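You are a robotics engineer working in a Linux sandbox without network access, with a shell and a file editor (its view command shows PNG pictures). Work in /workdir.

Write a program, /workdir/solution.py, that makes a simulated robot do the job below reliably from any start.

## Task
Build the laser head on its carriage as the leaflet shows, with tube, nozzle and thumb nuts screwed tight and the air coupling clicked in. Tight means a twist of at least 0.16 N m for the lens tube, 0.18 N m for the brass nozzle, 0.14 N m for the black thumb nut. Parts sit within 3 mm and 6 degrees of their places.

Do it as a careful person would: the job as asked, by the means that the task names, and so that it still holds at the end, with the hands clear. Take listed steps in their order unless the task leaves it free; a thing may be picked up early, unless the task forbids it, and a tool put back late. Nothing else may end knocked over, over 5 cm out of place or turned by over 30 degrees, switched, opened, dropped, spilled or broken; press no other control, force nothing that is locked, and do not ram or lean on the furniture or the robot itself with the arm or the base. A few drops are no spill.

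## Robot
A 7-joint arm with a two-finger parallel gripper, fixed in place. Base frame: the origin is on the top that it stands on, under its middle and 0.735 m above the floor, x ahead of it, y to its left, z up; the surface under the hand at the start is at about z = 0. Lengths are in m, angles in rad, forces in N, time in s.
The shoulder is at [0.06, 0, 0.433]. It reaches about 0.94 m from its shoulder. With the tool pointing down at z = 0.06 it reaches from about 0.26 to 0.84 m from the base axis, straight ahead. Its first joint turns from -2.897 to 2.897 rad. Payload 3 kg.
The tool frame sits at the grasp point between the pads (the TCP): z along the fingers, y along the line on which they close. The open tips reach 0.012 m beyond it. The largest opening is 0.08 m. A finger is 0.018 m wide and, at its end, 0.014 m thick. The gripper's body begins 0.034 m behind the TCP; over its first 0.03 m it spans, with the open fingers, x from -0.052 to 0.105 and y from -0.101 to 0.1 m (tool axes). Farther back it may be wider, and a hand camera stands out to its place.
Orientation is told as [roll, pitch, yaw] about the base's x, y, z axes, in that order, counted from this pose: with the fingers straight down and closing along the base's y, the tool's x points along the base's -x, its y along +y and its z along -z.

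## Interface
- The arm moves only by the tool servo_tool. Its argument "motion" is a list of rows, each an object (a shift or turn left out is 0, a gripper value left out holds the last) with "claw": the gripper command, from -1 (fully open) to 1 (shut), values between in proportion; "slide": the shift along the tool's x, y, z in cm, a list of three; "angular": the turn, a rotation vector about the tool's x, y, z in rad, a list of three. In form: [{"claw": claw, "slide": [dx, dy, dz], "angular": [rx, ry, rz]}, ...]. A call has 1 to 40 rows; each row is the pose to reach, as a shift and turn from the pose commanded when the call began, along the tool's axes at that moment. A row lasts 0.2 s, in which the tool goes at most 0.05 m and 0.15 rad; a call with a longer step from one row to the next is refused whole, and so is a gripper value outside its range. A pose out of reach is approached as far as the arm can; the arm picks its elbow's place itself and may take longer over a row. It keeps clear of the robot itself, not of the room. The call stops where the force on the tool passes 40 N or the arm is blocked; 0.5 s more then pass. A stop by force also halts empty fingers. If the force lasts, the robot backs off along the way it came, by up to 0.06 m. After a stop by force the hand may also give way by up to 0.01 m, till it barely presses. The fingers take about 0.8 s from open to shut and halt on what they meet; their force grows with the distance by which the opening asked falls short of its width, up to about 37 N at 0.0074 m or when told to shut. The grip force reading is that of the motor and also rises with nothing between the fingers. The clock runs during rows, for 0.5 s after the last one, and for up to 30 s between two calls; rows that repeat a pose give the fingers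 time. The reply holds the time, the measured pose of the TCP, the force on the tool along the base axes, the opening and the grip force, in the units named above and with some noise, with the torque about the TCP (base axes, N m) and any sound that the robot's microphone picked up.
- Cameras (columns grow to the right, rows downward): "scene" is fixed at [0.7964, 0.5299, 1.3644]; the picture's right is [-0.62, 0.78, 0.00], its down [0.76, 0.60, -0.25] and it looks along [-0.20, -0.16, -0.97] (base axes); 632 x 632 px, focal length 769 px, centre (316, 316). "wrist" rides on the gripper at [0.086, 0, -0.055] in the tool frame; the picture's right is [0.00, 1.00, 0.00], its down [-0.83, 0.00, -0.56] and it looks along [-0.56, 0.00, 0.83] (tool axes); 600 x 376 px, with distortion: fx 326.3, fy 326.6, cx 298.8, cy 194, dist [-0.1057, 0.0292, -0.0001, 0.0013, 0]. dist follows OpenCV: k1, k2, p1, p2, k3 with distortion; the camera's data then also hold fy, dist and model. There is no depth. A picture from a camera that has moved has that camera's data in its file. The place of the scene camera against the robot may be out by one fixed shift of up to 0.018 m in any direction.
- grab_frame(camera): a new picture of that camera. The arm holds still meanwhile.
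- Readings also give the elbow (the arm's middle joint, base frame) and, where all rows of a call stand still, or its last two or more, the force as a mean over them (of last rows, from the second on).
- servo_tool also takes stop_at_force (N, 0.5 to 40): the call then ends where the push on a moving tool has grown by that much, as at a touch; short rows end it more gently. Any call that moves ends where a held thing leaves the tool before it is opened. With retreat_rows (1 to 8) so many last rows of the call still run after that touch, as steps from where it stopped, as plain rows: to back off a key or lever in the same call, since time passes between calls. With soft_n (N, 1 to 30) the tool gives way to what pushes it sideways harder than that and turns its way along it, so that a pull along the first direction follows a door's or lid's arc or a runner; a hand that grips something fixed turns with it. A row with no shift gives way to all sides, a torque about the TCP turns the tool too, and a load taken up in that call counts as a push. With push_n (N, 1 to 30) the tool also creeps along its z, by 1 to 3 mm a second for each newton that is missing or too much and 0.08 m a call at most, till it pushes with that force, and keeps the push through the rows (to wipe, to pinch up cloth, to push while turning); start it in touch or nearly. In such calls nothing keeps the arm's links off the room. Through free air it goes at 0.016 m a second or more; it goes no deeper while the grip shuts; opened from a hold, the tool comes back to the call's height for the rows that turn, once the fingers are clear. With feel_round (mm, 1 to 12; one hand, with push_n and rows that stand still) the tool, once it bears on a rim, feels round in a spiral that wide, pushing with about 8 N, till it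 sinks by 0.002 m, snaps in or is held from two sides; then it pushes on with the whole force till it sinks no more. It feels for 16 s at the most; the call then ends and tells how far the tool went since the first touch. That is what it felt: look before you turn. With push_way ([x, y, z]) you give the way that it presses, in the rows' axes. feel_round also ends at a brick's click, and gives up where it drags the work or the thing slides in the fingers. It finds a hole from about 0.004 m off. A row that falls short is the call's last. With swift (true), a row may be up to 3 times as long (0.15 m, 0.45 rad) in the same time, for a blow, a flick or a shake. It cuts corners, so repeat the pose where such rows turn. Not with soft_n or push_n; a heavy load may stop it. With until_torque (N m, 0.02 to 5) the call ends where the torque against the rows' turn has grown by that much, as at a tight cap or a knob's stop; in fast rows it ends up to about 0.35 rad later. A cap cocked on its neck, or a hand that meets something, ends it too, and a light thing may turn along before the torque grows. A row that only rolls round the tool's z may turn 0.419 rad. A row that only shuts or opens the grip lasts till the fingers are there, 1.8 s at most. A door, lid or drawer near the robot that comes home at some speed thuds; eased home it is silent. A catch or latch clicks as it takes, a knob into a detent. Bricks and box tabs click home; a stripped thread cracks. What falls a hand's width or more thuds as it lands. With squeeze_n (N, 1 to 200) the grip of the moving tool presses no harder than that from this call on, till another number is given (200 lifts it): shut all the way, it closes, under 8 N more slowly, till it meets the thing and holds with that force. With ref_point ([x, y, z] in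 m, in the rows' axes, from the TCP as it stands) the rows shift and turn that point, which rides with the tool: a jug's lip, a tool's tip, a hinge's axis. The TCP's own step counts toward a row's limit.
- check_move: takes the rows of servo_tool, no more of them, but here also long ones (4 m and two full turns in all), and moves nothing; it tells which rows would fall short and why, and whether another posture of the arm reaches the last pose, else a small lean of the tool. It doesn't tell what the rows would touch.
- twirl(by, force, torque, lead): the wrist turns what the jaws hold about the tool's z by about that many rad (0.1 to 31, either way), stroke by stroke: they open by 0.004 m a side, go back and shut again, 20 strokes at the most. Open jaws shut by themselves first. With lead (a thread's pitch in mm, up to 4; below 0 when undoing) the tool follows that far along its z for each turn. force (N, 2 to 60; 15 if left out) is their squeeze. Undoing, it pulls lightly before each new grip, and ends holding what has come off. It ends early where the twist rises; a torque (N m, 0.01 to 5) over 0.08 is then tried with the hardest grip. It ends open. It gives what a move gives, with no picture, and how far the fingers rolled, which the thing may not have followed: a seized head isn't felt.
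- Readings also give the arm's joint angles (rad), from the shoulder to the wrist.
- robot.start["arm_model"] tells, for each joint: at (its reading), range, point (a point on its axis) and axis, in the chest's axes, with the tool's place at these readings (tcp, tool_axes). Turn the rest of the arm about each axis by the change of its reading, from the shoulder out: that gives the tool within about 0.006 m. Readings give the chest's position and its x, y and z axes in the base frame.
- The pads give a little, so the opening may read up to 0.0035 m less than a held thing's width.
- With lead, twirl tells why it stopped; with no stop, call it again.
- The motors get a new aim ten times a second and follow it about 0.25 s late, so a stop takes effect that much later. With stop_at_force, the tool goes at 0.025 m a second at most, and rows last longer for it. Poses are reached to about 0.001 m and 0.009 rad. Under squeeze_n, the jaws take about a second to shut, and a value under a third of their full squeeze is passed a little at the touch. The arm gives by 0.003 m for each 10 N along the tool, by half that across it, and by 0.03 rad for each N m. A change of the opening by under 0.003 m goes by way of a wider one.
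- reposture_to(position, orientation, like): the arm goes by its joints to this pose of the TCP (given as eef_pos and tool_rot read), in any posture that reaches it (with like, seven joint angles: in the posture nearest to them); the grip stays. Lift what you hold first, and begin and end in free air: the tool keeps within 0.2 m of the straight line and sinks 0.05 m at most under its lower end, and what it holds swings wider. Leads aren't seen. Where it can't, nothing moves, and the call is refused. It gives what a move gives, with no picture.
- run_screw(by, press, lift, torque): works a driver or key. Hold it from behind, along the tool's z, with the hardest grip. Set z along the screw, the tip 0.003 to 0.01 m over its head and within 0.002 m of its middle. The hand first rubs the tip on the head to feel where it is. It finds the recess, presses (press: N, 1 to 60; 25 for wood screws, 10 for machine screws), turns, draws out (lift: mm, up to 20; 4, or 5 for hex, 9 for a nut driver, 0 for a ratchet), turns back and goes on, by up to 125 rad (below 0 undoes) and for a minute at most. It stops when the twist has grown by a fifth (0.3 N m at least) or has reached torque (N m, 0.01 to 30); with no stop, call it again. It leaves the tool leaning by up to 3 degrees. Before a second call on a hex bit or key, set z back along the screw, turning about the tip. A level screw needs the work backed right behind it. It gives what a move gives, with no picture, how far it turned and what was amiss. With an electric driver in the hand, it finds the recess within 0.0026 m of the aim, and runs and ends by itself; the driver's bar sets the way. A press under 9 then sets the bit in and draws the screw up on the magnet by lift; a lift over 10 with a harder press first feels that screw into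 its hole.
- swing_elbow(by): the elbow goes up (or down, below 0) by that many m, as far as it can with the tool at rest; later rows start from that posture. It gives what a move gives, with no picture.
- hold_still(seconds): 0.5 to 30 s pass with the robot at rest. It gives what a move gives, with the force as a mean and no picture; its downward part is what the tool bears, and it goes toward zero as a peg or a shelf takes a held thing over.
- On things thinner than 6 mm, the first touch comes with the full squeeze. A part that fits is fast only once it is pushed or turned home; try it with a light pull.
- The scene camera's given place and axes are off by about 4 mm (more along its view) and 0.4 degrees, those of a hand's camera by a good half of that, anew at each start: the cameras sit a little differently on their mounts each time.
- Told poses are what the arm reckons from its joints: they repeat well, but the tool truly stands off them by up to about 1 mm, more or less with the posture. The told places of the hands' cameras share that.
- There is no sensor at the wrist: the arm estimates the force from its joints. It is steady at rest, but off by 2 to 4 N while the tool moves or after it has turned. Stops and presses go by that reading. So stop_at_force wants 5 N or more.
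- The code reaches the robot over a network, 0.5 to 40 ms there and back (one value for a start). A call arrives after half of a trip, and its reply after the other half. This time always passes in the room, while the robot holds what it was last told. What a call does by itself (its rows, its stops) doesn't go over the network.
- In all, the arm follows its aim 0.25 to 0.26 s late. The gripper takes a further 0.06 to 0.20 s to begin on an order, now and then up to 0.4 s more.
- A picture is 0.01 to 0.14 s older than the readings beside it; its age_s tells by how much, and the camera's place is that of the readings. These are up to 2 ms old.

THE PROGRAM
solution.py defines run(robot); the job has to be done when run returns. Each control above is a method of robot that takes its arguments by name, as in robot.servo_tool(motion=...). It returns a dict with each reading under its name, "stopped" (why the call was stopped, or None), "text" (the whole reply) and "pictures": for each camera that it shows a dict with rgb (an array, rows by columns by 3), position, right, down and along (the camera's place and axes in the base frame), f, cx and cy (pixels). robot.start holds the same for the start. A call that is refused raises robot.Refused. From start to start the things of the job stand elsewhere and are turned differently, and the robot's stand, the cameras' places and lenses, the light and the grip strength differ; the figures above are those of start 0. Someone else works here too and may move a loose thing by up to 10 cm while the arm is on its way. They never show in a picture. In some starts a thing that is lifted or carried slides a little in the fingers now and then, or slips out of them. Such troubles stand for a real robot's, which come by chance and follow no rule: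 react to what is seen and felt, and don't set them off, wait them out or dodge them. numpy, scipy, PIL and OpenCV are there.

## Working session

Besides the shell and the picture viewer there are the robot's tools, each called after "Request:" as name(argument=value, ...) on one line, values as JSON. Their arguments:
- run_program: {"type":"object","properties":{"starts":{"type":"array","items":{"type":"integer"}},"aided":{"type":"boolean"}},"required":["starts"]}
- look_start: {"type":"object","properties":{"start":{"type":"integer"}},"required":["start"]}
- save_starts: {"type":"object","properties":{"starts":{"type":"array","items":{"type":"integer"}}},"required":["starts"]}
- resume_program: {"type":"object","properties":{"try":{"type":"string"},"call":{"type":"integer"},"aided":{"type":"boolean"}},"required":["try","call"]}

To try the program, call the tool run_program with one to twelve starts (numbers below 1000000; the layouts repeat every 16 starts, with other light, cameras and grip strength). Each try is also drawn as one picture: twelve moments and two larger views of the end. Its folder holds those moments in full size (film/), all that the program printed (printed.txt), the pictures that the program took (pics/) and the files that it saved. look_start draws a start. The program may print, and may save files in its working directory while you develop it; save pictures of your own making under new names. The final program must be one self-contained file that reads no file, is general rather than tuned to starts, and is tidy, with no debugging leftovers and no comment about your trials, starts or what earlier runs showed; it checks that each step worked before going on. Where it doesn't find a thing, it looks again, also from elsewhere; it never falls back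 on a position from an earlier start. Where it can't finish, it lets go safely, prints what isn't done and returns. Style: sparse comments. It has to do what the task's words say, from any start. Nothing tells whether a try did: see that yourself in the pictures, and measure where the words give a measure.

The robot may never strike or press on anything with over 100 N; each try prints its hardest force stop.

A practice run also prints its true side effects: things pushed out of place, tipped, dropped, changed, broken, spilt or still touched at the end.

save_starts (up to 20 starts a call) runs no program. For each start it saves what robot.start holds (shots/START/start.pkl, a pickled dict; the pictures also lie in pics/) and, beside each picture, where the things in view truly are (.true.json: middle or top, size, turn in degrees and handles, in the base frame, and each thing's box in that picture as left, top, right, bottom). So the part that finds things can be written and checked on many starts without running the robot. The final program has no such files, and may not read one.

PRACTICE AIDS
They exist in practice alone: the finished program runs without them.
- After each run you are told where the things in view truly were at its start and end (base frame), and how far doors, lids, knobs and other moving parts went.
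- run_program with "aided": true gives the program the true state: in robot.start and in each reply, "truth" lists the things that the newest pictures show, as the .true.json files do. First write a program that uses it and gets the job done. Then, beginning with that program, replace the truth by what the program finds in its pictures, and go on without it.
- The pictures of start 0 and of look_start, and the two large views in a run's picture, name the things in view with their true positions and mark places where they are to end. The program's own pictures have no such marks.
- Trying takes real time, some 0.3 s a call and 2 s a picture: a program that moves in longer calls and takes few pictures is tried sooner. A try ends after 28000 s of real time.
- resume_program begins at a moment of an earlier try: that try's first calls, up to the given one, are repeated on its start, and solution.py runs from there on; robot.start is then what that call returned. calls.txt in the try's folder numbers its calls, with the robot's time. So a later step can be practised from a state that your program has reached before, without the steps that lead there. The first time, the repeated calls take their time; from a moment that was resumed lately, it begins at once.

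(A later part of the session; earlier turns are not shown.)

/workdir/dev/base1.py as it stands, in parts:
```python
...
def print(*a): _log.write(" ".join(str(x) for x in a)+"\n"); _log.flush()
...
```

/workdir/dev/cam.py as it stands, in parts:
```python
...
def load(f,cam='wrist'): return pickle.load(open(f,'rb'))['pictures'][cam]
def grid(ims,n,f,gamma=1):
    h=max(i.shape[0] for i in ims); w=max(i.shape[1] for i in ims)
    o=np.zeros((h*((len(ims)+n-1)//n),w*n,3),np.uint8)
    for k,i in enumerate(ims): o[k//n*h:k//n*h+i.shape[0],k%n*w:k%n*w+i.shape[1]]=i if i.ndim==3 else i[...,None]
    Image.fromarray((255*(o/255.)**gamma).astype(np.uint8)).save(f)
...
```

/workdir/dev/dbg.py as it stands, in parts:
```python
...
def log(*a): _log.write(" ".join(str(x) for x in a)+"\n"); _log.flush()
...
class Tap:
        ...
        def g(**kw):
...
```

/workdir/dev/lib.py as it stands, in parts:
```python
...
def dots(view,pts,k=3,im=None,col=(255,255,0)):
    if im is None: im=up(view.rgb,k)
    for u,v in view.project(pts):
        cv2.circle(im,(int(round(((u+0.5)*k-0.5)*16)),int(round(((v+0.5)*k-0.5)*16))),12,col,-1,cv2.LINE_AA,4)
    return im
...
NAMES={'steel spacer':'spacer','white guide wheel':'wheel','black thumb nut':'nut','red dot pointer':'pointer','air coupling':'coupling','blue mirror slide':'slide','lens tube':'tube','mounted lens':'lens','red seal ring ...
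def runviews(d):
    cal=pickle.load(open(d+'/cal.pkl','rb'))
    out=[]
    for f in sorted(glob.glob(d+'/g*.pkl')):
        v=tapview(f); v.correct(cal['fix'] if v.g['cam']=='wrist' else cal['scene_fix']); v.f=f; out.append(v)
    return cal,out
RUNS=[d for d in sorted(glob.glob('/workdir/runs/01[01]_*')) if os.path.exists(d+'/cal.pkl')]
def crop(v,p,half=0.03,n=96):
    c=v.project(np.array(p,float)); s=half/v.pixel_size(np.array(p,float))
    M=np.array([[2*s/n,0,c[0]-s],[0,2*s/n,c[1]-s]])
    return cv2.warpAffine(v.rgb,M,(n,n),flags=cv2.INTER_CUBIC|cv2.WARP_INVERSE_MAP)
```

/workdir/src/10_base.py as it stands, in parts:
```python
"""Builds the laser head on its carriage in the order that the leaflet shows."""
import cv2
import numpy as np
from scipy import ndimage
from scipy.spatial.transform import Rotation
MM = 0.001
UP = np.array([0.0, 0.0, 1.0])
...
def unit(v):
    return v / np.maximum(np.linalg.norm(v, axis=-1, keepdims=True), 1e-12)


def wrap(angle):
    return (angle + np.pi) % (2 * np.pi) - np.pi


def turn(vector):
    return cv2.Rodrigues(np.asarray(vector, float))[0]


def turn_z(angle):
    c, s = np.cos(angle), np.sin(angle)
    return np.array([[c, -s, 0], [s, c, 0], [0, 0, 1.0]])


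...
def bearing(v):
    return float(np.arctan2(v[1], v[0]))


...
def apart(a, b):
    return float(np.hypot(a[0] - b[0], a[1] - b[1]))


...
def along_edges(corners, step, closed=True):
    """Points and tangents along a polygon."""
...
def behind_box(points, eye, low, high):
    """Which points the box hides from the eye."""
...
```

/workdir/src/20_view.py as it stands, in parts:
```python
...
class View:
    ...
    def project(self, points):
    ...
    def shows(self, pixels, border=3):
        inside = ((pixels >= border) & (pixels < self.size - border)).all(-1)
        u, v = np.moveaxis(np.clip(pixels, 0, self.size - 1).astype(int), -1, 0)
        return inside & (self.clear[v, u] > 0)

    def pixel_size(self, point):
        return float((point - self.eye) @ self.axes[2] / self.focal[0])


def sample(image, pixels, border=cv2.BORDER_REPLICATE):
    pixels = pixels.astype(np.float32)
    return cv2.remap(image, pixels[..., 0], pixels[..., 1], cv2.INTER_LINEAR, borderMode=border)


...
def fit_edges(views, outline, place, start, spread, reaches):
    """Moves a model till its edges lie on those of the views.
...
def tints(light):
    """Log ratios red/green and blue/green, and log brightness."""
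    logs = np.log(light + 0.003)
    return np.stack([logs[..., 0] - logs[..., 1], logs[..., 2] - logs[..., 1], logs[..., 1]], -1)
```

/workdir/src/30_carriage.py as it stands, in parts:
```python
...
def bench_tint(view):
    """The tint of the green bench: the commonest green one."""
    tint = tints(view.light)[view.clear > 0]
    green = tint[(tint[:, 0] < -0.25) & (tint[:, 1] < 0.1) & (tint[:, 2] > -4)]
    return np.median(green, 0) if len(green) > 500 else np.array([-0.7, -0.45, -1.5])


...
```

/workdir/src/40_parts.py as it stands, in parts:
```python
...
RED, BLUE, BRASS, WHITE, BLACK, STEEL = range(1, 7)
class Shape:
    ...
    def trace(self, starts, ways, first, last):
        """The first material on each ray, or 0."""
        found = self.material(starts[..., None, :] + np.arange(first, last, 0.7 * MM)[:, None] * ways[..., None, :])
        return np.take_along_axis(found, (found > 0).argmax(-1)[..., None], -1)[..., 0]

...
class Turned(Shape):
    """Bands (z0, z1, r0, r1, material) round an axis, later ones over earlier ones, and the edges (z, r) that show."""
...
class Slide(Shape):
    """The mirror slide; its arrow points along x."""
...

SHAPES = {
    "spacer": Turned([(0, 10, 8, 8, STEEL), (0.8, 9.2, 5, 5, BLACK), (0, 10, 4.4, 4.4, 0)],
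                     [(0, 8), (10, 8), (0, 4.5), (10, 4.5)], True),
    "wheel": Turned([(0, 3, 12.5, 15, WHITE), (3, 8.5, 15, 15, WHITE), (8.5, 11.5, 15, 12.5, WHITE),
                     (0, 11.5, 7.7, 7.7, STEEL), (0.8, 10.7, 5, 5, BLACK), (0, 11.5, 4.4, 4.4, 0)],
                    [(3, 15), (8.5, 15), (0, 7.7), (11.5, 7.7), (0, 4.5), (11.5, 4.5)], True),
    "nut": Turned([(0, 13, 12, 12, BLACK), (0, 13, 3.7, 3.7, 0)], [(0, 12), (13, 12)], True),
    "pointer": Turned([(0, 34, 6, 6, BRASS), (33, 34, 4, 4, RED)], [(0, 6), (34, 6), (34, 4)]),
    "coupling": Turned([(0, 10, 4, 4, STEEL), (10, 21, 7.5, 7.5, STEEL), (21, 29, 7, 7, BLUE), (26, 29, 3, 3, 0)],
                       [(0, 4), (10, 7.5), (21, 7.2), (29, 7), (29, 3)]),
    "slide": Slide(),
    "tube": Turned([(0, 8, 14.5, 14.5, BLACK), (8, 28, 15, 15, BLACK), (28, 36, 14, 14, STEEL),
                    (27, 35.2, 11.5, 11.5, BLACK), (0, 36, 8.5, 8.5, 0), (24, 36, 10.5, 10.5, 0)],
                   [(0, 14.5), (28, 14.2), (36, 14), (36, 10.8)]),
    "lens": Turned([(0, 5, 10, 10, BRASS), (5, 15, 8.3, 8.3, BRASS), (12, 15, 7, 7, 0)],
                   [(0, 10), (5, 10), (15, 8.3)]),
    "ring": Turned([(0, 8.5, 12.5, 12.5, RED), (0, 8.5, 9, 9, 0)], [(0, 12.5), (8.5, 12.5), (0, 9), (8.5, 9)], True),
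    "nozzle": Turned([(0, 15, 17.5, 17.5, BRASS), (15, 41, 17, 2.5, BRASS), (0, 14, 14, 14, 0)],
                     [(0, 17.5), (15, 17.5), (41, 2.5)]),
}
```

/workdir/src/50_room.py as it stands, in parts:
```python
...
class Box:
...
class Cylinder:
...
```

```bash
cd /workdir && python3 - <<'E'
s=open('src/40_parts.py').read()
i=s.index('SHAPES = {')
s=s[:i]+'''SHAPES = {
    "spacer": Turned([(0, 10, 8, 8, STEEL), (0.8, 9.2, 5, 5, BLACK), (0, 10, 4.4, 4.4, 0)],
                     [(0.6, 7.95), (9.8, 7.9), (0.4, 4.4), (9.6, 4.4)], True),
    "wheel": Turned([(0, 3.2, 12.5, 15, WHITE), (3.2, 8.3, 15, 15, WHITE), (8.3, 11.5, 15, 12.5, WHITE),
                     (0, 11.5, 7.7, 7.7, STEEL), (0.8, 10.7, 5, 5, BLACK), (0, 11.5, 4.4, 4.4, 0)],
                    [(3.2, 14.9), (8.3, 14.9), (0, 7.7), (11.5, 7.7), (0.2, 4.8), (11.3, 4.8)], True),
    "nut": Turned([(0, 4, 7, 7, BLACK), (4, 13, 12, 12, BLACK), (0, 13, 3.7, 3.7, 0)], [(0, 7), (4, 11.9), (13, 11.9)]),
    "pointer": Turned([(0, 34, 6, 6, BRASS), (33, 34, 4, 4, RED)], [(0.9, 5.9), (33.9, 6), (34, 4)]),
    "coupling": Turned([(0, 10.5, 4, 4, STEEL), (10.5, 21, 7.5, 7.5, STEEL), (21, 29, 7, 7, BLUE), (26, 29, 3, 3, 0)],
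                       [(0.8, 3.9), (10.8, 7.4), (21, 7.2), (28.8, 6.9), (29, 3)]),
    "slide": Slide(),
    "tube": Turned([(0, 8, 14.6, 14.6, BLACK), (8, 28, 15, 15, BLACK), (28, 36, 13.8, 13.8, STEEL),
                    (27, 35.2, 11.5, 11.5, BLACK), (0, 36, 8.5, 8.5, 0), (24, 36, 10.5, 10.5, 0)],
                   [(0.3, 14.6), (35, 13.7), (36, 10.4)]),
    "lens": Turned([(0, 5.3, 10, 10, BRASS), (5.3, 15, 8.1, 8.1, BRASS), (12, 15, 7, 7, 0)],
                   [(0, 10), (5.3, 10), (14.6, 8)]),
    "ring": Turned([(0, 8.5, 12.4, 12.4, RED), (0, 8.5, 9, 9, 0)],
                   [(0.4, 12.35), (8.3, 12.35), (0.4, 9.1), (8.1, 9.1)], True),
    "nozzle": Turned([(0, 15, 17.5, 17.5, BRASS), (15, 41, 17, 2.8, BRASS), (0, 14, 14, 14, 0)],
                     [(0, 17.5), (15, 17.6), (40.8, 2.9)]),
}
'''
open('src/40_parts.py','w').write(s)
E
cd dev; python3 t7.py | grep -A4 -E '^(nut|tube)'; python3 -c "
exec(open('lib.py').read())
# lowest-elevation views of nuts
c=[]
for d in RUNS:
    cal,vs=runviews(d)
    for v in vs:
        if v.g['cam']!='wrist': continue
        for t in v.g['truth']:
            if t['name']=='black thumb nut':
                p=np.array(t['centre'])
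                if v.shows(v.project(p),20) and v.pixel_size(p)<0.0007: c.append((unit(v.eye-p)[2],crop(v,p,0.018,200)))
c.sort(key=lambda z:z[0]); print([round(z[0],2) for z in c[:6]])
grid([z[1] for z in c[:6]],6,'../v/a.png',0.55)"
```

```text
tube 23
    (0.3, 14.6) -> z 0.39 r 14.86 n 523 inl 0.94
    (35, 13.7) -> z 34.88 r 13.62 n 1039 inl 0.43
    (36, 10.4) -> z 36.29 r 10.25 n 1104 inl 0.95
pointer 24
--
nut 43
    (0, 7) -> z -0.19 r 7.27 n 26 inl 0.18
    (4, 11.9) -> z 3.73 r 11.78 n 877 inl 0.87
    (13, 11.9) -> z 13.06 r 11.86 n 2064 inl 0.70
wheel 49
[np.float64(0.5), np.float64(0.51), np.float64(0.51), np.float64(0.52), np.float64(0.52), np.float64(0.55)]
```

View /workdir/v/a.png

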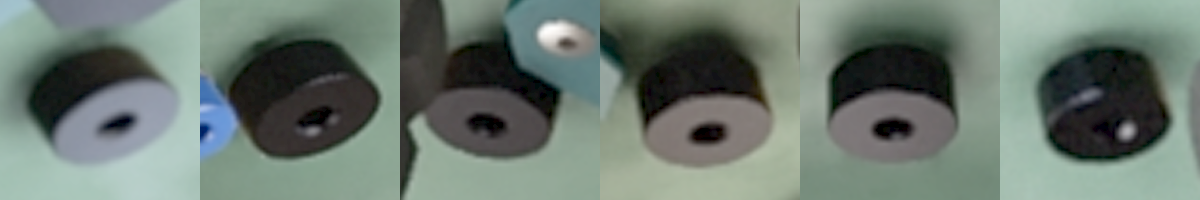

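```bash
cd /workdir && sed -i 's/"nut": Turned(\[(0, 4, 7, 7, BLACK), (4, 13, 12, 12, BLACK), (0, 13, 3.7, 3.7, 0)\], \[(0, 7), (4, 11.9), (13, 11.9)\]),/"nut": Turned([(0, 4, 7, 7, BLACK), (3.8, 13, 12, 12, BLACK), (0, 13, 3.7, 3.7, 0)], [(3.8, 11.8), (13, 11.85)]),/; s/\[(0.3, 14.6), (35, 13.7), (36, 10.4)\]/[(0.3, 14.8), (34.8, 13.7), (36, 10.3)]/' src/40_parts.py && cat > src/45_find.py <<'E'


class Part:
    """A part at some place; `axes` are those of its shape, `middle` lies half way up it."""

    def __init__(self, kind, middle, axes, rest="upright"):
        self.kind, self.shape, self.middle, self.axes, self.rest = kind, SHAPES[kind], middle, axes, rest
        self.likeness = self.share = 0.0
        self.grain = 1.0

    @property
    def foot(self):
        return self.middle - self.axes[:, 2] * self.shape.height / 2

    def solid(self):
        if self.kind == "slide":
            return Box(self.foot, self.axes, (-0.006, -0.015, 0), (0.006, 0.015, self.shape.height))
        return Cylinder(self.foot, self.shape.radius, self.shape.height, self.axes[:, 2])

    def fit(self, views, freedoms, reaches, hidden=None):
        """Moves the part onto its edges; each freedom is a likely shift and turn about its middle."""
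        middle, axes, freedoms = self.middle, self.axes, np.array(freedoms, float)

        def place(x, view):
            change = x @ freedoms
            self.middle, self.axes = middle + change[:3], turn(change[3:]) @ axes
            return self.foot, self.axes

        def outline(x, view):
            foot, frame = place(x, view)
            points, tangents = self.shape.outline((view.eye - foot) @ frame)
            shown = ~hidden(foot + points @ frame.T, view.eye) if hidden else slice(None)
            return points[shown], tangents[shown]

        _, shares = fit_edges(views, outline, place, np.zeros(len(freedoms)), np.ones(len(freedoms)), reaches)
        self.share = float(np.mean(shares))
        return self

    def settle(self, views, reaches, hidden=None):
        """Fits the part as it rests on a level surface."""
        freedoms = [(0.004, 0, 0, 0, 0, 0), (0, 0.004, 0, 0, 0, 0)]
        if self.kind == "slide" or self.rest == "lying":
            freedoms.append((0, 0, 0, 0, 0, 0.2))
        if self.kind != "slide" and self.rest == "lying":
            freedoms.append((0, 0, 0, *0.03 * unit(np.cross(UP, self.axes[:, 2]))))
        return self.fit(views, freedoms, reaches, hidden)


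def resting_poses(kind):
    """The ways in which a part can rest: a name, its axes, the height of its middle, and the yaws that differ."""
    shape, quarter = SHAPES[kind], np.pi / 2
    around = np.radians(np.arange(0, 360, 20))
    standing = around if kind == "slide" else [0.0]
    poses = [("upright", np.eye(3), shape.height / 2, standing)]
    if not shape.symmetric:
        poses.append(("inverted", turn((0, np.pi, 0)), shape.height / 2, standing))
    if kind == "slide":
        poses += [("lying", turn((0, s * quarter, 0)), 0.006, around) for s in (-1, 1)]
        poses += [("lying", turn((s * quarter, 0, 0)), 0.015, around) for s in (-1, 1)]
    else:
        poses.append(("lying", turn((0, quarter, 0)), shape.radius, around[:9] if shape.symmetric else around))
    return poses


# How much a pixel's look speaks for a material, against its being background.
#                     green shade  red  blue  brass white grey  dark  teal
SPEAKS_FOR = np.array([[0.5, 0.3, -0.5, -0.5, -0.5, -0.3, -0.2, -0.6, 0.1],
                       [-2.0, -2.0, 2.0, -2.0, -0.7, -1.0, -1.5, -1.0, -2.0],
                       [-2.0, -1.2, -2.0, 2.0, -2.0, -0.8, -0.8, -0.5, 0.2],
                       [-2.0, -1.0, -0.3, -2.0, 2.0, -0.5, -0.8, -0.8, -2.0],
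                       [-2.0, -2.0, -2.0, -2.0, -1.5, 1.6, 0.6, -2.0, -2.0],
                       [-2.0, -0.6, -2.0, -1.5, -1.2, -1.0, 0.2, 1.8, -1.0],
                       [-0.5, 0.3, -2.0, -1.5, -1.2, 0.8, 1.0, 0.3, -0.5]], np.float32)
CUES = [((2,), ("ring", "pointer")), ((3,), ("slide", "coupling")), ((4,), ("pointer", "lens", "nozzle", "slide")),
        ((5,), ("wheel", "spacer")), ((6, 7), ("nut", "tube", "spacer", "coupling", "wheel"))]


def ramp(value, low, high):
    return np.clip((value - low) / (high - low), 0, 1)


def looks(view):
    """Sorts the pixels, softly, into the looks of SPEAKS_FOR."""
    red, blue, light = np.moveaxis(tints(view.light) - bench_tint(view), -1, 0)
    bench = ((np.hypot(red, blue) < 0.3) & (view.clear > 0)).astype(np.float32)
    light = light - cv2.blur(light * bench, (91, 91)) / (cv2.blur(bench, (91, 91)) + 0.01)
    tests = {2: ramp(red + np.minimum(blue, 0), 0.9, 1.5), 3: ramp(blue, 0.75, 1.15) * ramp(-red, -0.5, 0),
             4: ramp(red - 2 * blue, 0.7, 1.5) * ramp(-blue, 0.05, 0.35), 8: ramp(blue - red, 0.6, 1.0),
             7: ramp(-light, 1.5, 2.5)}
    neutral = ramp(red + 0.5 * blue, 0.25, 0.55)
    tests.update({5: neutral * ramp(light, -0.1, 0.5), 6: neutral, 1: ramp(-light, 0.3, 0.9), 0: 1.0})
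    layers, left = np.zeros(red.shape + (9,), np.float32), view.clear.astype(np.float32)
    for index, test in tests.items():
        layers[..., index] = left * test
        left = left - layers[..., index]
    return layers


def sight_axes(slope):
    """Right, up and toward the eye, for an eye that lies along x at this elevation."""
    return np.array([[0, 1, 0], [-np.sin(slope), 0, np.cos(slope)], [np.cos(slope), 0, np.sin(slope)]])


@lru_cache(maxsize=30000)
def template(kind, pose, yaw, slope, distance, cell):
    """Masks of the part's materials, and of its surroundings, as the eye sees them."""
    shape, sight = SHAPES[kind], sight_axes(slope)
    axes, size = turn_z(yaw) @ resting_poses(kind)[pose][1], np.hypot(shape.radius, shape.height / 2)
    count = int((1.1 * size + 0.003) / cell) + 1
    steps = np.arange(-count, count + 1) * cell
    plane = steps[None, :, None] * sight[0] + steps[:, None, None] * sight[1]
    ways = unit(plane - distance * sight[2]) @ axes
    labels = shape.trace(plane @ axes + shape.height / 2 * UP, ways, -size, size)
    around = ndimage.binary_dilation(labels > 0, np.ones((3, 3)), max(1, round(0.003 / cell))) & (labels == 0)
    masks = [(0, around)] + [(m, labels == m) for m in np.unique(labels) if m]
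    return [(m, mask.astype(np.float32)) for m, mask in masks]


def cue_spots(view, layers, usable):
    """Places where some material stands out, with the kinds of part that have it."""
    step, low, shape = 0.002, (-0.2, -0.9), (620, 900)
    x, y = np.meshgrid(low[0] + step * np.arange(shape[0]), low[1] + step * np.arange(shape[1]))
    points = np.stack([x, y, np.full_like(x, 0.012)], -1)
    pixels = view.project(points)
    known = view.shows(pixels) & ((points - view.eye) @ view.axes[2] < 0.0021 * view.focal[0])
    for indices, kinds in CUES:
        level = sample(cv2.blur(layers[..., indices].sum(-1), (2, 2), anchor=(0, 0)), pixels - 0.5) * known
        stands_out = np.maximum(*(cv2.GaussianBlur(level, (0, 0), s) - cv2.GaussianBlur(level, (0, 0), 3 * s)
                                  for s in (1.6, 4.0)))
        peaks = (stands_out > 0.16) & (stands_out >= cv2.dilate(stands_out, np.ones((9, 9)))) & known
        for point in points[peaks][np.argsort(-stands_out[peaks])]:
            if usable(point):
                yield point, kinds


def match_kind(view, support, spot, kind, floor, hidden, fallen):
    """The best match of this kind of part round the spot, and its weight of evidence."""
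    shape, to_eye = SHAPES[kind], view.eye - spot
    azimuth, distance = bearing(to_eye), np.linalg.norm(to_eye)
    slope = round(np.arcsin(to_eye[2] / distance) / 0.08) * 0.08
    sight = sight_axes(slope) @ turn_z(azimuth).T
    size = np.hypot(shape.radius, shape.height / 2)
    cell = round(max(size / 13, 0.7 * view.pixel_size(spot)) / 0.0002) * 0.0002
    steps = np.arange(-int((2 * size + 0.005) / cell), int((2 * size + 0.005) / cell) + 1) * cell
    plane = spot + steps[None, :, None] * sight[0] + steps[:, None, None] * sight[1]
    pixels = view.project(plane)
    shown = view.shows(pixels, 0) & ~hidden(plane + 0.012 * sight[2], view.eye)
    windows = [sample(layer, pixels) * shown.astype(np.float32) for layer in support]
    best = (0.0, None)
    for pose, (rest, axes, height, yaws) in enumerate(resting_poses(kind)):
        if rest == "lying" and not fallen:
            break
        for yaw in yaws:
            masks = template(kind, pose, yaw, slope, 1.3 ** round(np.log(distance) / np.log(1.3)), cell)
            score = sum(cv2.matchTemplate(windows[m], mask, cv2.TM_CCORR) for m, mask in masks)
            _, top, _, (u, v) = cv2.minMaxLoc(score)
            weight = top * cell ** 2 * {"upright": 1.0, "inverted": 0.93, "lying": 0.88}[rest]
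            if weight > best[0]:
                half = len(masks[0][1]) // 2
                way = plane[v + half, u + half] - view.eye
                middle = view.eye + way * (height - view.eye[2]) / way[2]
                middle = view.eye + way * (floor(middle) + height - view.eye[2]) / way[2]
                part = Part(kind, middle, turn_z(azimuth + yaw) @ axes, rest)
                part.likeness = top / sum(mask.sum() * SPEAKS_FOR[m].max() for m, mask in masks)
                best = (weight, part)
    return best


def find_parts(view, floor, hidden, usable, fallen=False):
    """The parts that the view shows, each with how well its colours and edges agree."""
    layers = looks(view)
    support = [np.ascontiguousarray(layer) for layer in np.moveaxis(layers @ SPEAKS_FOR.T, -1, 0)]
    matches, tried = [], []
    for spot, kinds in cue_spots(view, layers, usable):
        for kind in kinds:
            if all(other != kind or apart(spot, place) > 0.6 * SHAPES[kind].radius for other, place in tried):
                tried.append((kind, spot))
                weight, part = match_kind(view, support, spot, kind, floor, hidden, fallen)
                if part and part.likeness > 0.25:
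                    matches.append((weight * part.likeness, part))
    parts = []
    for _, part in sorted(matches, key=lambda match: -match[0]):
        if not any(overlap(part, other, view.eye) for other in parts):
            part.grain = view.pixel_size(part.middle)
            parts.append(part.settle([view], (4, 3, 2, 2) if part.grain < MM else (2, 2), hidden))
    return parts


def overlap(part, other, eye):
    """Whether the part, seen from the eye, is only a piece of the other."""
    way = unit(part.middle - eye)
    return other.solid().distance(part.middle + np.outer(np.arange(-0.04, 0.04, 0.002), way)).min() < 0.001 or \
        other.solid().distance(part.middle) < 0.6 * min(part.shape.radius, part.shape.height / 2)
E
sed -i 's/^import cv2$/from functools import lru_cache\n\nimport cv2/; s/^from scipy import ndimage$/from scipy import ndimage, optimize/' src/10_base.py
cat > dev/t8.py <<'E'
exec(open('lib.py').read())
import multiprocessing as mp
cv2.setNumThreads(1)
FALLEN=len(sys.argv)>1
def env(cal):
    o,R=cal['origin'],cal['frame']
    boxes=[((-0.085,-0.08,0),(0.085,0.08,0.008)),((-0.064,-0.056,0),(0.064,0.058,0.034)),((-0.058,0,0),(0.058,0.052,0.06)),((0.172,0.074,0),(0.268,0.118,0.016))]
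    lm,la,lh=cal['leaflet'][0]
    def hidden(p,eye):
        q,e=(p-o)@R,(eye-o)@R
        h=behind_box(p,eye,(-0.25,-0.132,0.069),(0.151,0.212,0.101))|behind_box((p-lm)@la,(eye-lm)@la,-lh,lh)
        for lo,hi in boxes: h|=behind_box(q,e,lo,hi)
        return h
    def floor(p):
        q=(p-o)@R; return 0.008 if abs(q[0])<0.085 and abs(q[1])<0.08 else 0.0
    def usable(p):
        q=(p-o)@R
        return (p-lm)@la[:,1]<-lh[1] or (abs((p-lm)@la[:,0])>lh[0] and q[1]<0.4) if abs(q[0])<0.65 and q[1]>-0.55 else False
    return floor,hidden,usable
def job(d):
    cal,vs=runviews(d); floor,hidden,usable=env(cal); out=[]
    for v in vs:
        t0=time.time()
        ps=find_parts(v,floor,hidden,lambda p:usable(p) and not hidden(p+0.004*UP,v.eye),FALLEN)
        ts=[t for t in v.g['truth'] if t['name'] in NAMES]; used=set(); tag=v.g['tag'].split()[0]
        for p in ps:
            m=[i for i,t in enumerate(ts) if NAMES[t['name']]==p.kind and apart(t['centre'],p.middle)<0.012]
            near=[NAMES[t['name']] for t in ts if apart(t['centre'],p.middle)<0.025]
            st='fp' if not m else 'tp' if (p.rest=='upright')==(ts[m[0]]['tilt']==0) and (p.kind!='slide' or abs(wrap(bearing(p.axes[:,0])-np.radians(ts[m[0]]['yaw'])))<0.3) else 'pose'
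            used|=set(m)
            out.append(dict(st=st,kind=p.kind,rest=p.rest,like=p.likeness,share=p.share,grain=p.grain,tag=tag,near=near,f=v.f,crop=crop(v,p.middle,0.03,72) if st!='tp' or p.likeness<0.45 else None,err=apart(ts[m[0]]['centre'],p.middle) if m else 0))
        for i,t in enumerate(ts):
            c=np.array(t['centre'])
            if i not in used and v.shows(v.project(c+0.012*np.vstack([np.eye(3),-np.eye(3)]))).all() and not hidden(c,v.eye) and v.pixel_size(c)<0.002:
                out.append(dict(st='miss',kind=NAMES[t['name']],rest='',like=0,share=0,grain=v.pixel_size(c),tag=tag,f=v.f,near=[],crop=crop(v,c,0.03,72)))
        out.append(dict(st='time',t=time.time()-t0))
    return out
with mp.Pool(2) as pool: res=sum(pool.map(job,RUNS),[])
pickle.dump(res,open('det.pkl','wb'))
E
cat > dev/t9.py <<'E'
exec(open('lib.py').read())
res=pickle.load(open('det.pkl','rb'))
print('time',np.mean([r['t'] for r in res if r['st']=='time']))
for k in SHAPES:
    for lo,hi in ((0,0.0008),(0.0008,0.003)):
        s=[r for r in res if r.get('kind')==k and lo<=r['grain']<hi]
        f=lambda st,key,q:np.percentile([r[key] for r in s if r['st']==st] or [0],q).round(2).tolist()
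        print('%-8s'%k,'fine' if lo==0 else 'coar',*['%s %d'%(st,sum(r['st']==st for r in s)) for st in('tp','pose','miss','fp')],'| tp like',f('tp','like',[5,50]),'sh',f('tp','share',[5,50]),'| fp like',f('fp','like',[90,100]),'sh',f('fp','share',[90,100]))
def sheet(sel,f):
    ims=[]
    for r in sel[:120]:
        im=r['crop'].copy(); cv2.putText(im,r['kind'][:4]+' '+r['rest'][:1],(0,9),0,0.35,(255,255,0)); cv2.putText(im,'%d %d %.1f'%(r['like']*100,r['share']*100,r['grain']*1000),(0,70),0,0.33,(255,255,0)); ims.append(im)
    return ims+[np.zeros((72,72,3),np.uint8)]*(-len(ims)%20)
grid(sheet(sorted([r for r in res if r['st']=='fp'],key=lambda r:-r['like']*(r['share']+0.3)),0)[:80]+sheet([r for r in res if r['st']=='pose'],0)[:60]+sheet(sorted([r for r in res if r['st']=='miss'],key=lambda r:r['grain']),0)[:80],20,'../v/a.png')
E
cd dev; time OMP_NUM_THREADS=1 python3 t8.py && python3 t9.py
```

```text
time 1.6911583073803635
spacer   fine tp 93 pose 0 miss 2 fp 256 | tp like [0.38, 0.62] sh [0.6, 0.8] | fp like [0.45, 0.59] sh [0.43, 1.0]
spacer   coar tp 105 pose 0 miss 10 fp 1066 | tp like [0.39, 0.58] sh [0.64, 0.88] | fp like [0.55, 0.62] sh [0.51, 1.0]
wheel    fine tp 116 pose 0 miss 1 fp 333 | tp like [0.34, 0.73] sh [0.7, 0.88] | fp like [0.69, 0.74] sh [0.39, 1.0]
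wheel    coar tp 104 pose 0 miss 9 fp 1337 | tp like [0.37, 0.74] sh [0.53, 0.73] | fp like [0.7, 0.79] sh [0.44, 1.0]
nut      fine tp 101 pose 0 miss 1 fp 33 | tp like [0.43, 0.81] sh [0.39, 0.78] | fp like [0.72, 0.78] sh [0.57, 0.82]
nut      coar tp 103 pose 0 miss 5 fp 160 | tp like [0.35, 0.75] sh [0.67, 0.82] | fp like [0.66, 0.75] sh [0.46, 0.84]
pointer  fine tp 44 pose 0 miss 0 fp 4 | tp like [0.51, 0.82] sh [0.6, 0.78] | fp like [0.52, 0.55] sh [0.32, 0.35]
pointer  coar tp 48 pose 4 miss 3 fp 8 | tp like [0.42, 0.72] sh [0.59, 0.84] | fp like [0.7, 0.77] sh [0.52, 0.63]
coupling fine tp 47 pose 0 miss 3 fp 45 | tp like [0.33, 0.66] sh [0.68, 0.85] | fp like [0.42, 0.68] sh [0.37, 0.68]
coupling coar tp 40 pose 0 miss 9 fp 317 | tp like [0.35, 0.66] sh [0.77, 0.86] | fp like [0.48, 0.66] sh [0.5, 0.8]
slide    fine tp 39 pose 3 miss 0 fp 1 | tp like [0.29, 0.71] sh [0.38, 0.73] | fp like [0.32, 0.32] sh [0.21, 0.21]
slide    coar tp 30 pose 5 miss 6 fp 5 | tp like [0.45, 0.64] sh [0.71, 0.8] | fp like [0.67, 0.76] sh [0.48, 0.51]
tube     fine tp 48 pose 1 miss 1 fp 37 | tp like [0.49, 0.76] sh [0.37, 0.78] | fp like [0.45, 0.55] sh [0.27, 0.75]
tube     coar tp 44 pose 1 miss 3 fp 286 | tp like [0.49, 0.76] sh [0.61, 0.78] | fp like [0.7, 0.83] sh [0.43, 1.0]
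lens     fine tp 46 pose 0 miss 0 fp 22 | tp like [0.46, 0.83] sh [0.69, 0.8] | fp like [0.74, 0.76] sh [0.99, 1.0]
lens     coar tp 40 pose 0 miss 5 fp 40 | tp like [0.45, 0.75] sh [0.62, 0.78] | fp like [0.62, 0.71] sh [1.0, 1.0]
ring     fine tp 40 pose 0 miss 0 fp 4 | tp like [0.31, 0.73] sh [0.77, 0.92] | fp like [0.5, 0.53] sh [0.25, 0.25]
ring     coar tp 36 pose 0 miss 3 fp 68 | tp like [0.42, 0.66] sh [0.81, 0.92] | fp like [0.68, 0.74] sh [0.41, 0.7]
nozzle   fine tp 57 pose 0 miss 0 fp 10 | tp like [0.47, 0.85] sh [0.56, 0.8] | fp like [0.77, 0.78] sh [0.24, 0.38]
nozzle   coar tp 44 pose 0 miss 2 fp 22 | tp like [0.56, 0.84] sh [0.69, 0.84] | fp like [0.68, 0.78] sh [0.36, 0.66]
real	3m32.678s
user	6m46.435s
sys	0m4.790s
```

View /workdir/v/a.png

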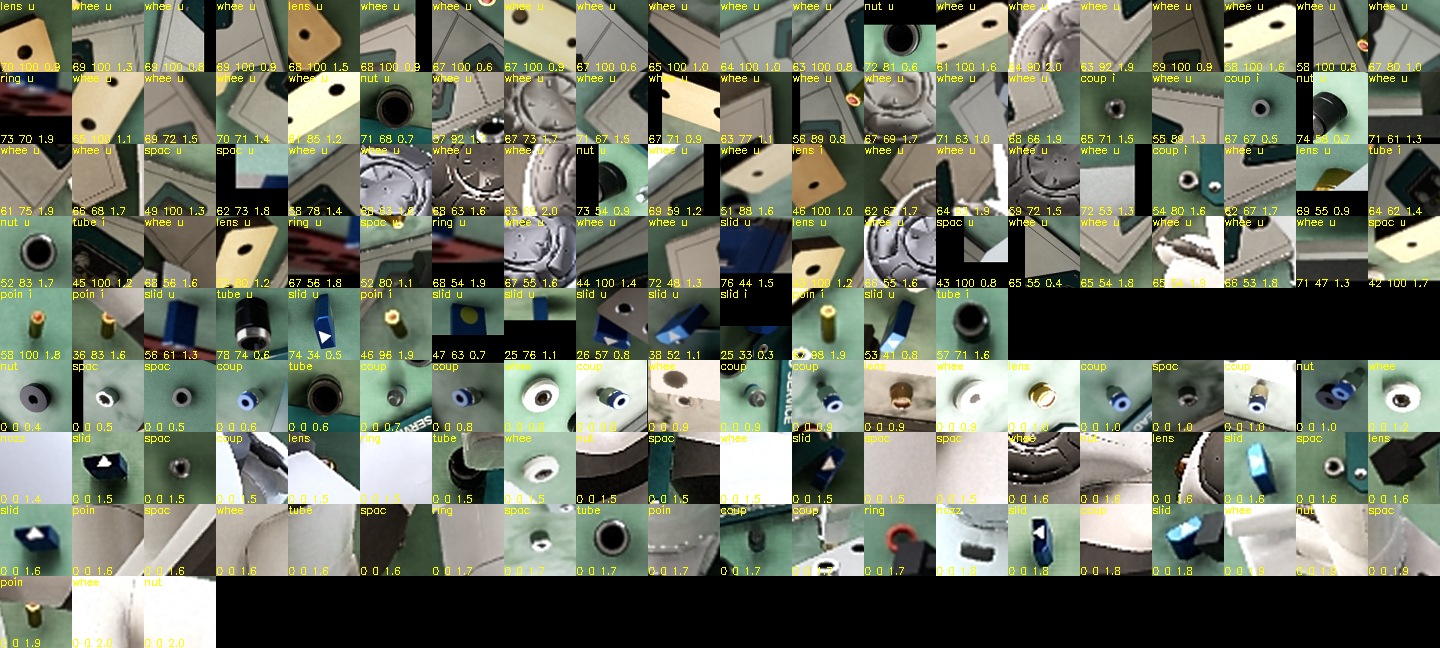

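```bash
cd /workdir/dev && python3 -c "
exec(open('lib.py').read())
ims=[]
for d in (RUNS[0],RUNS[3],RUNS[6]):
    cal,vs=runviews(d); lm,la,lh=cal['leaflet'][0]
    pts=along_edges([lm+la@(lh*s) for s in ((-1,-1,-1),(1,-1,-1),(1,-1,1),(-1,-1,1))],0.01)[0]
    blk=cal['origin']+along_edges([(0.172,0.074,.016),(0.268,0.074,.016),(0.268,0.118,.016),(0.172,0.118,.016)],0.005)[0]@cal['frame'].T
    for v in [v for v in vs if v.g['tag']=='scene']+[v for v in vs if v.g['tag']=='wide'][:1]:
        ims.append(cv2.resize(dots(v,np.vstack([pts,blk]),1,col=(255,0,255)),None,fx=0.8,fy=0.8,interpolation=cv2.INTER_AREA))
grid(ims[::2]+ims[1::2],3,'../v/a.png')"
```

```text
(no output)
```

View /workdir/v/a.png

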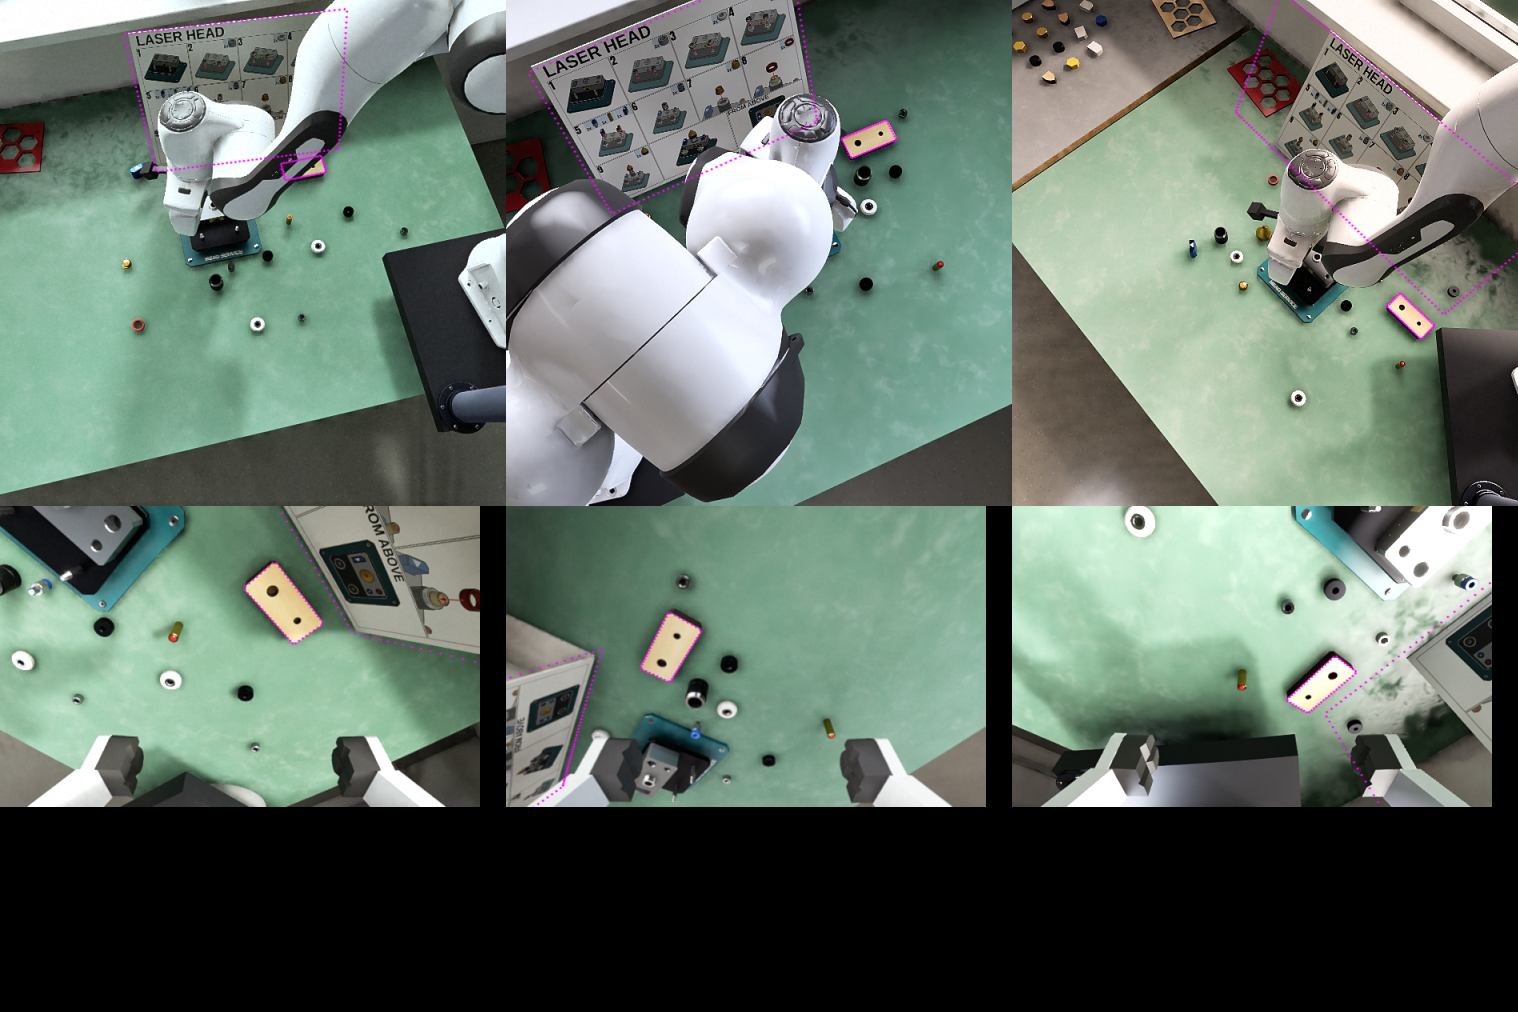

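```bash
cd /workdir && python3 - <<'E'
s=open('src/45_find.py').read()
s=s.replace('''        _, shares = fit_edges(views, outline, place, np.zeros(len(freedoms)), np.ones(len(freedoms)), reaches)
        self.share = float(np.mean(shares))
        return self
''','''        _, shares = fit_edges(views, outline, place, np.zeros(len(freedoms)), np.ones(len(freedoms)), reaches)
        self.share = float(np.mean([share * min(1, self.shown(view, hidden) / 0.8)
                                    for share, view in zip(shares, views)]))
        return self

    def shown(self, view, hidden=None):
        """How much of its outline the view can show."""
        points = self.foot + self.shape.outline((view.eye - self.foot) @ self.axes)[0] @ self.axes.T
        return float(np.mean(view.shows(view.project(points)) & (~hidden(points, view.eye) if hidden else True)))

    @property
    def trust(self):
        return self.share + 0.5 * self.likeness - 100 * self.grain
''')
s=s.replace('''    step, low, shape = 0.002, (-0.2, -0.9), (620, 900)
    x, y = np.meshgrid(low[0] + step * np.arange(shape[0]), low[1] + step * np.arange(shape[1]))
    points = np.stack([x, y, np.full_like(x, 0.012)], -1)
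    pixels = view.project(points)
    known = view.shows(pixels) & ((points - view.eye) @ view.axes[2] < 0.0021 * view.focal[0])
''','''    def grid(low, high, step):
        x, y = np.meshgrid(np.arange(low[0], high[0], step), np.arange(low[1], high[1], step))
        points = np.stack([x, y, np.full_like(x, 0.012)], -1)
        pixels = view.project(points)
        return points, pixels, view.shows(pixels) & (view.pixel_size(points) < 0.0021)

    points, _, known = grid((-0.3, -1.0), (1.1, 1.0), 0.02)
    if not known.any():
        return
    points, pixels, known = grid(points[known].min(0) - 0.03, points[known].max(0) + 0.03, 0.002)
''')
s=s.replace('''        level = sample(cv2.blur(layers[..., indices].sum(-1), (2, 2), anchor=(0, 0)), pixels - 0.5) * known
''','''        level = sample(cv2.GaussianBlur(layers[..., indices].sum(-1), (0, 0), 0.8), pixels) * known
''')
i=s.index("                if part and part.likeness > 0.25:"); j=s.index("def overlap")
s=s[:i]+'''                if part and part.likeness > 0.22 and usable(part.middle):
                    part.grain = view.pixel_size(part.middle)
                    if part.settle([view], (4, 3, 2, 2) if part.grain < MM else (2, 2), hidden).trust > 0.45:
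                        matches.append((weight * part.share, part))
    parts = []
    for _, part in sorted(matches, key=lambda match: -match[0]):
        if not any(overlap(part, other, view.eye) for other in parts):
            parts.append(part)
    return parts


'''+s[j:]
s=s.replace("peaks = (stands_out > 0.16)","peaks = (stands_out > 0.13)")
open('src/45_find.py','w').write(s)
s=open('src/20_view.py').read()
s=s.replace("return float((point - self.eye) @ self.axes[2] / self.focal[0])","return (point - self.eye) @ self.axes[2] / self.focal[0]")
open('src/20_view.py','w').write(s)
s=open('dev/t8.py').read()
s=s.replace("lm,la,lh=cal['leaflet'][0]","lm,la,lh=cal['leaflet'][0]; lh=np.array([0.218,lh[1],lh[2]])").replace("like=p.likeness,","like=p.likeness,trust=p.trust,").replace("like=0,","like=0,trust=0,")
open('dev/t8.py','w').write(s)
s=open('dev/t9.py').read()
s=s.replace("'| tp like',f('tp','like',[5,50]),'sh',f('tp','share',[5,50]),'| fp like',f('fp','like',[90,100]),'sh',f('fp','share',[90,100])","'| tp trust',f('tp','trust',[2,10,50]),'| fp',f('fp','trust',[50,90,100])").replace("-r['like']*(r['share']+0.3)","-r['trust']")
s=s.replace("res=pickle.load(open('det.pkl','rb'))","res=[r for r in pickle.load(open('det.pkl','rb')) if r.get('tag')!='scene']")
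open('dev/t9.py','w').write(s)
E
cd dev; time OMP_NUM_THREADS=1 python3 t8.py && python3 t9.py
```

```text
time 1.7514673090371928
spacer   fine tp 92 pose 0 miss 2 fp 13 | tp trust [0.69, 0.84, 1.04] | fp [0.49, 0.53, 0.68]
spacer   coar tp 88 pose 0 miss 1 fp 107 | tp trust [0.58, 0.87, 1.07] | fp [0.5, 0.6, 0.73]
wheel    fine tp 114 pose 0 miss 1 fp 13 | tp trust [0.49, 0.86, 1.17] | fp [0.48, 0.55, 0.56]
wheel    coar tp 80 pose 0 miss 3 fp 46 | tp trust [0.52, 0.75, 0.98] | fp [0.53, 0.64, 0.81]
nut      fine tp 96 pose 0 miss 1 fp 4 | tp trust [0.51, 0.73, 1.13] | fp [0.69, 0.92, 1.0]
nut      coar tp 81 pose 0 miss 1 fp 22 | tp trust [0.6, 0.8, 1.07] | fp [0.53, 0.64, 0.78]
pointer  fine tp 43 pose 0 miss 0 fp 4 | tp trust [0.58, 0.76, 1.07] | fp [0.48, 0.64, 0.69]
pointer  coar tp 40 pose 0 miss 0 fp 6 | tp trust [0.68, 0.88, 1.05] | fp [0.5, 0.6, 0.67]
coupling fine tp 48 pose 0 miss 2 fp 9 | tp trust [0.63, 0.92, 1.11] | fp [0.47, 0.64, 0.97]
coupling coar tp 34 pose 0 miss 3 fp 19 | tp trust [0.63, 0.92, 1.07] | fp [0.48, 0.56, 0.89]
slide    fine tp 37 pose 1 miss 0 fp 0 | tp trust [0.57, 0.6, 1.0] | fp [0.0, 0.0, 0.0]
slide    coar tp 26 pose 2 miss 0 fp 0 | tp trust [0.57, 0.68, 1.02] | fp [0.0, 0.0, 0.0]
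tube     fine tp 50 pose 2 miss 0 fp 0 | tp trust [0.57, 0.7, 1.08] | fp [0.0, 0.0, 0.0]
tube     coar tp 35 pose 0 miss 0 fp 8 | tp trust [0.51, 0.83, 1.03] | fp [0.47, 0.53, 0.6]
lens     fine tp 45 pose 0 miss 0 fp 3 | tp trust [0.66, 0.9, 1.15] | fp [0.51, 0.55, 0.56]
lens     coar tp 28 pose 0 miss 2 fp 2 | tp trust [0.79, 0.96, 1.06] | fp [0.76, 0.77, 0.77]
ring     fine tp 38 pose 0 miss 0 fp 0 | tp trust [0.51, 0.68, 1.21] | fp [0.0, 0.0, 0.0]
ring     coar tp 26 pose 0 miss 0 fp 9 | tp trust [0.74, 0.91, 1.16] | fp [0.55, 0.69, 0.72]
nozzle   fine tp 58 pose 0 miss 0 fp 1 | tp trust [0.53, 0.8, 1.12] | fp [0.51, 0.51, 0.51]
nozzle   coar tp 34 pose 0 miss 0 fp 0 | tp trust [0.67, 0.89, 1.09] | fp [0.0, 0.0, 0.0]
real	3m41.335s
user	7m4.045s
sys	0m1.443s
```

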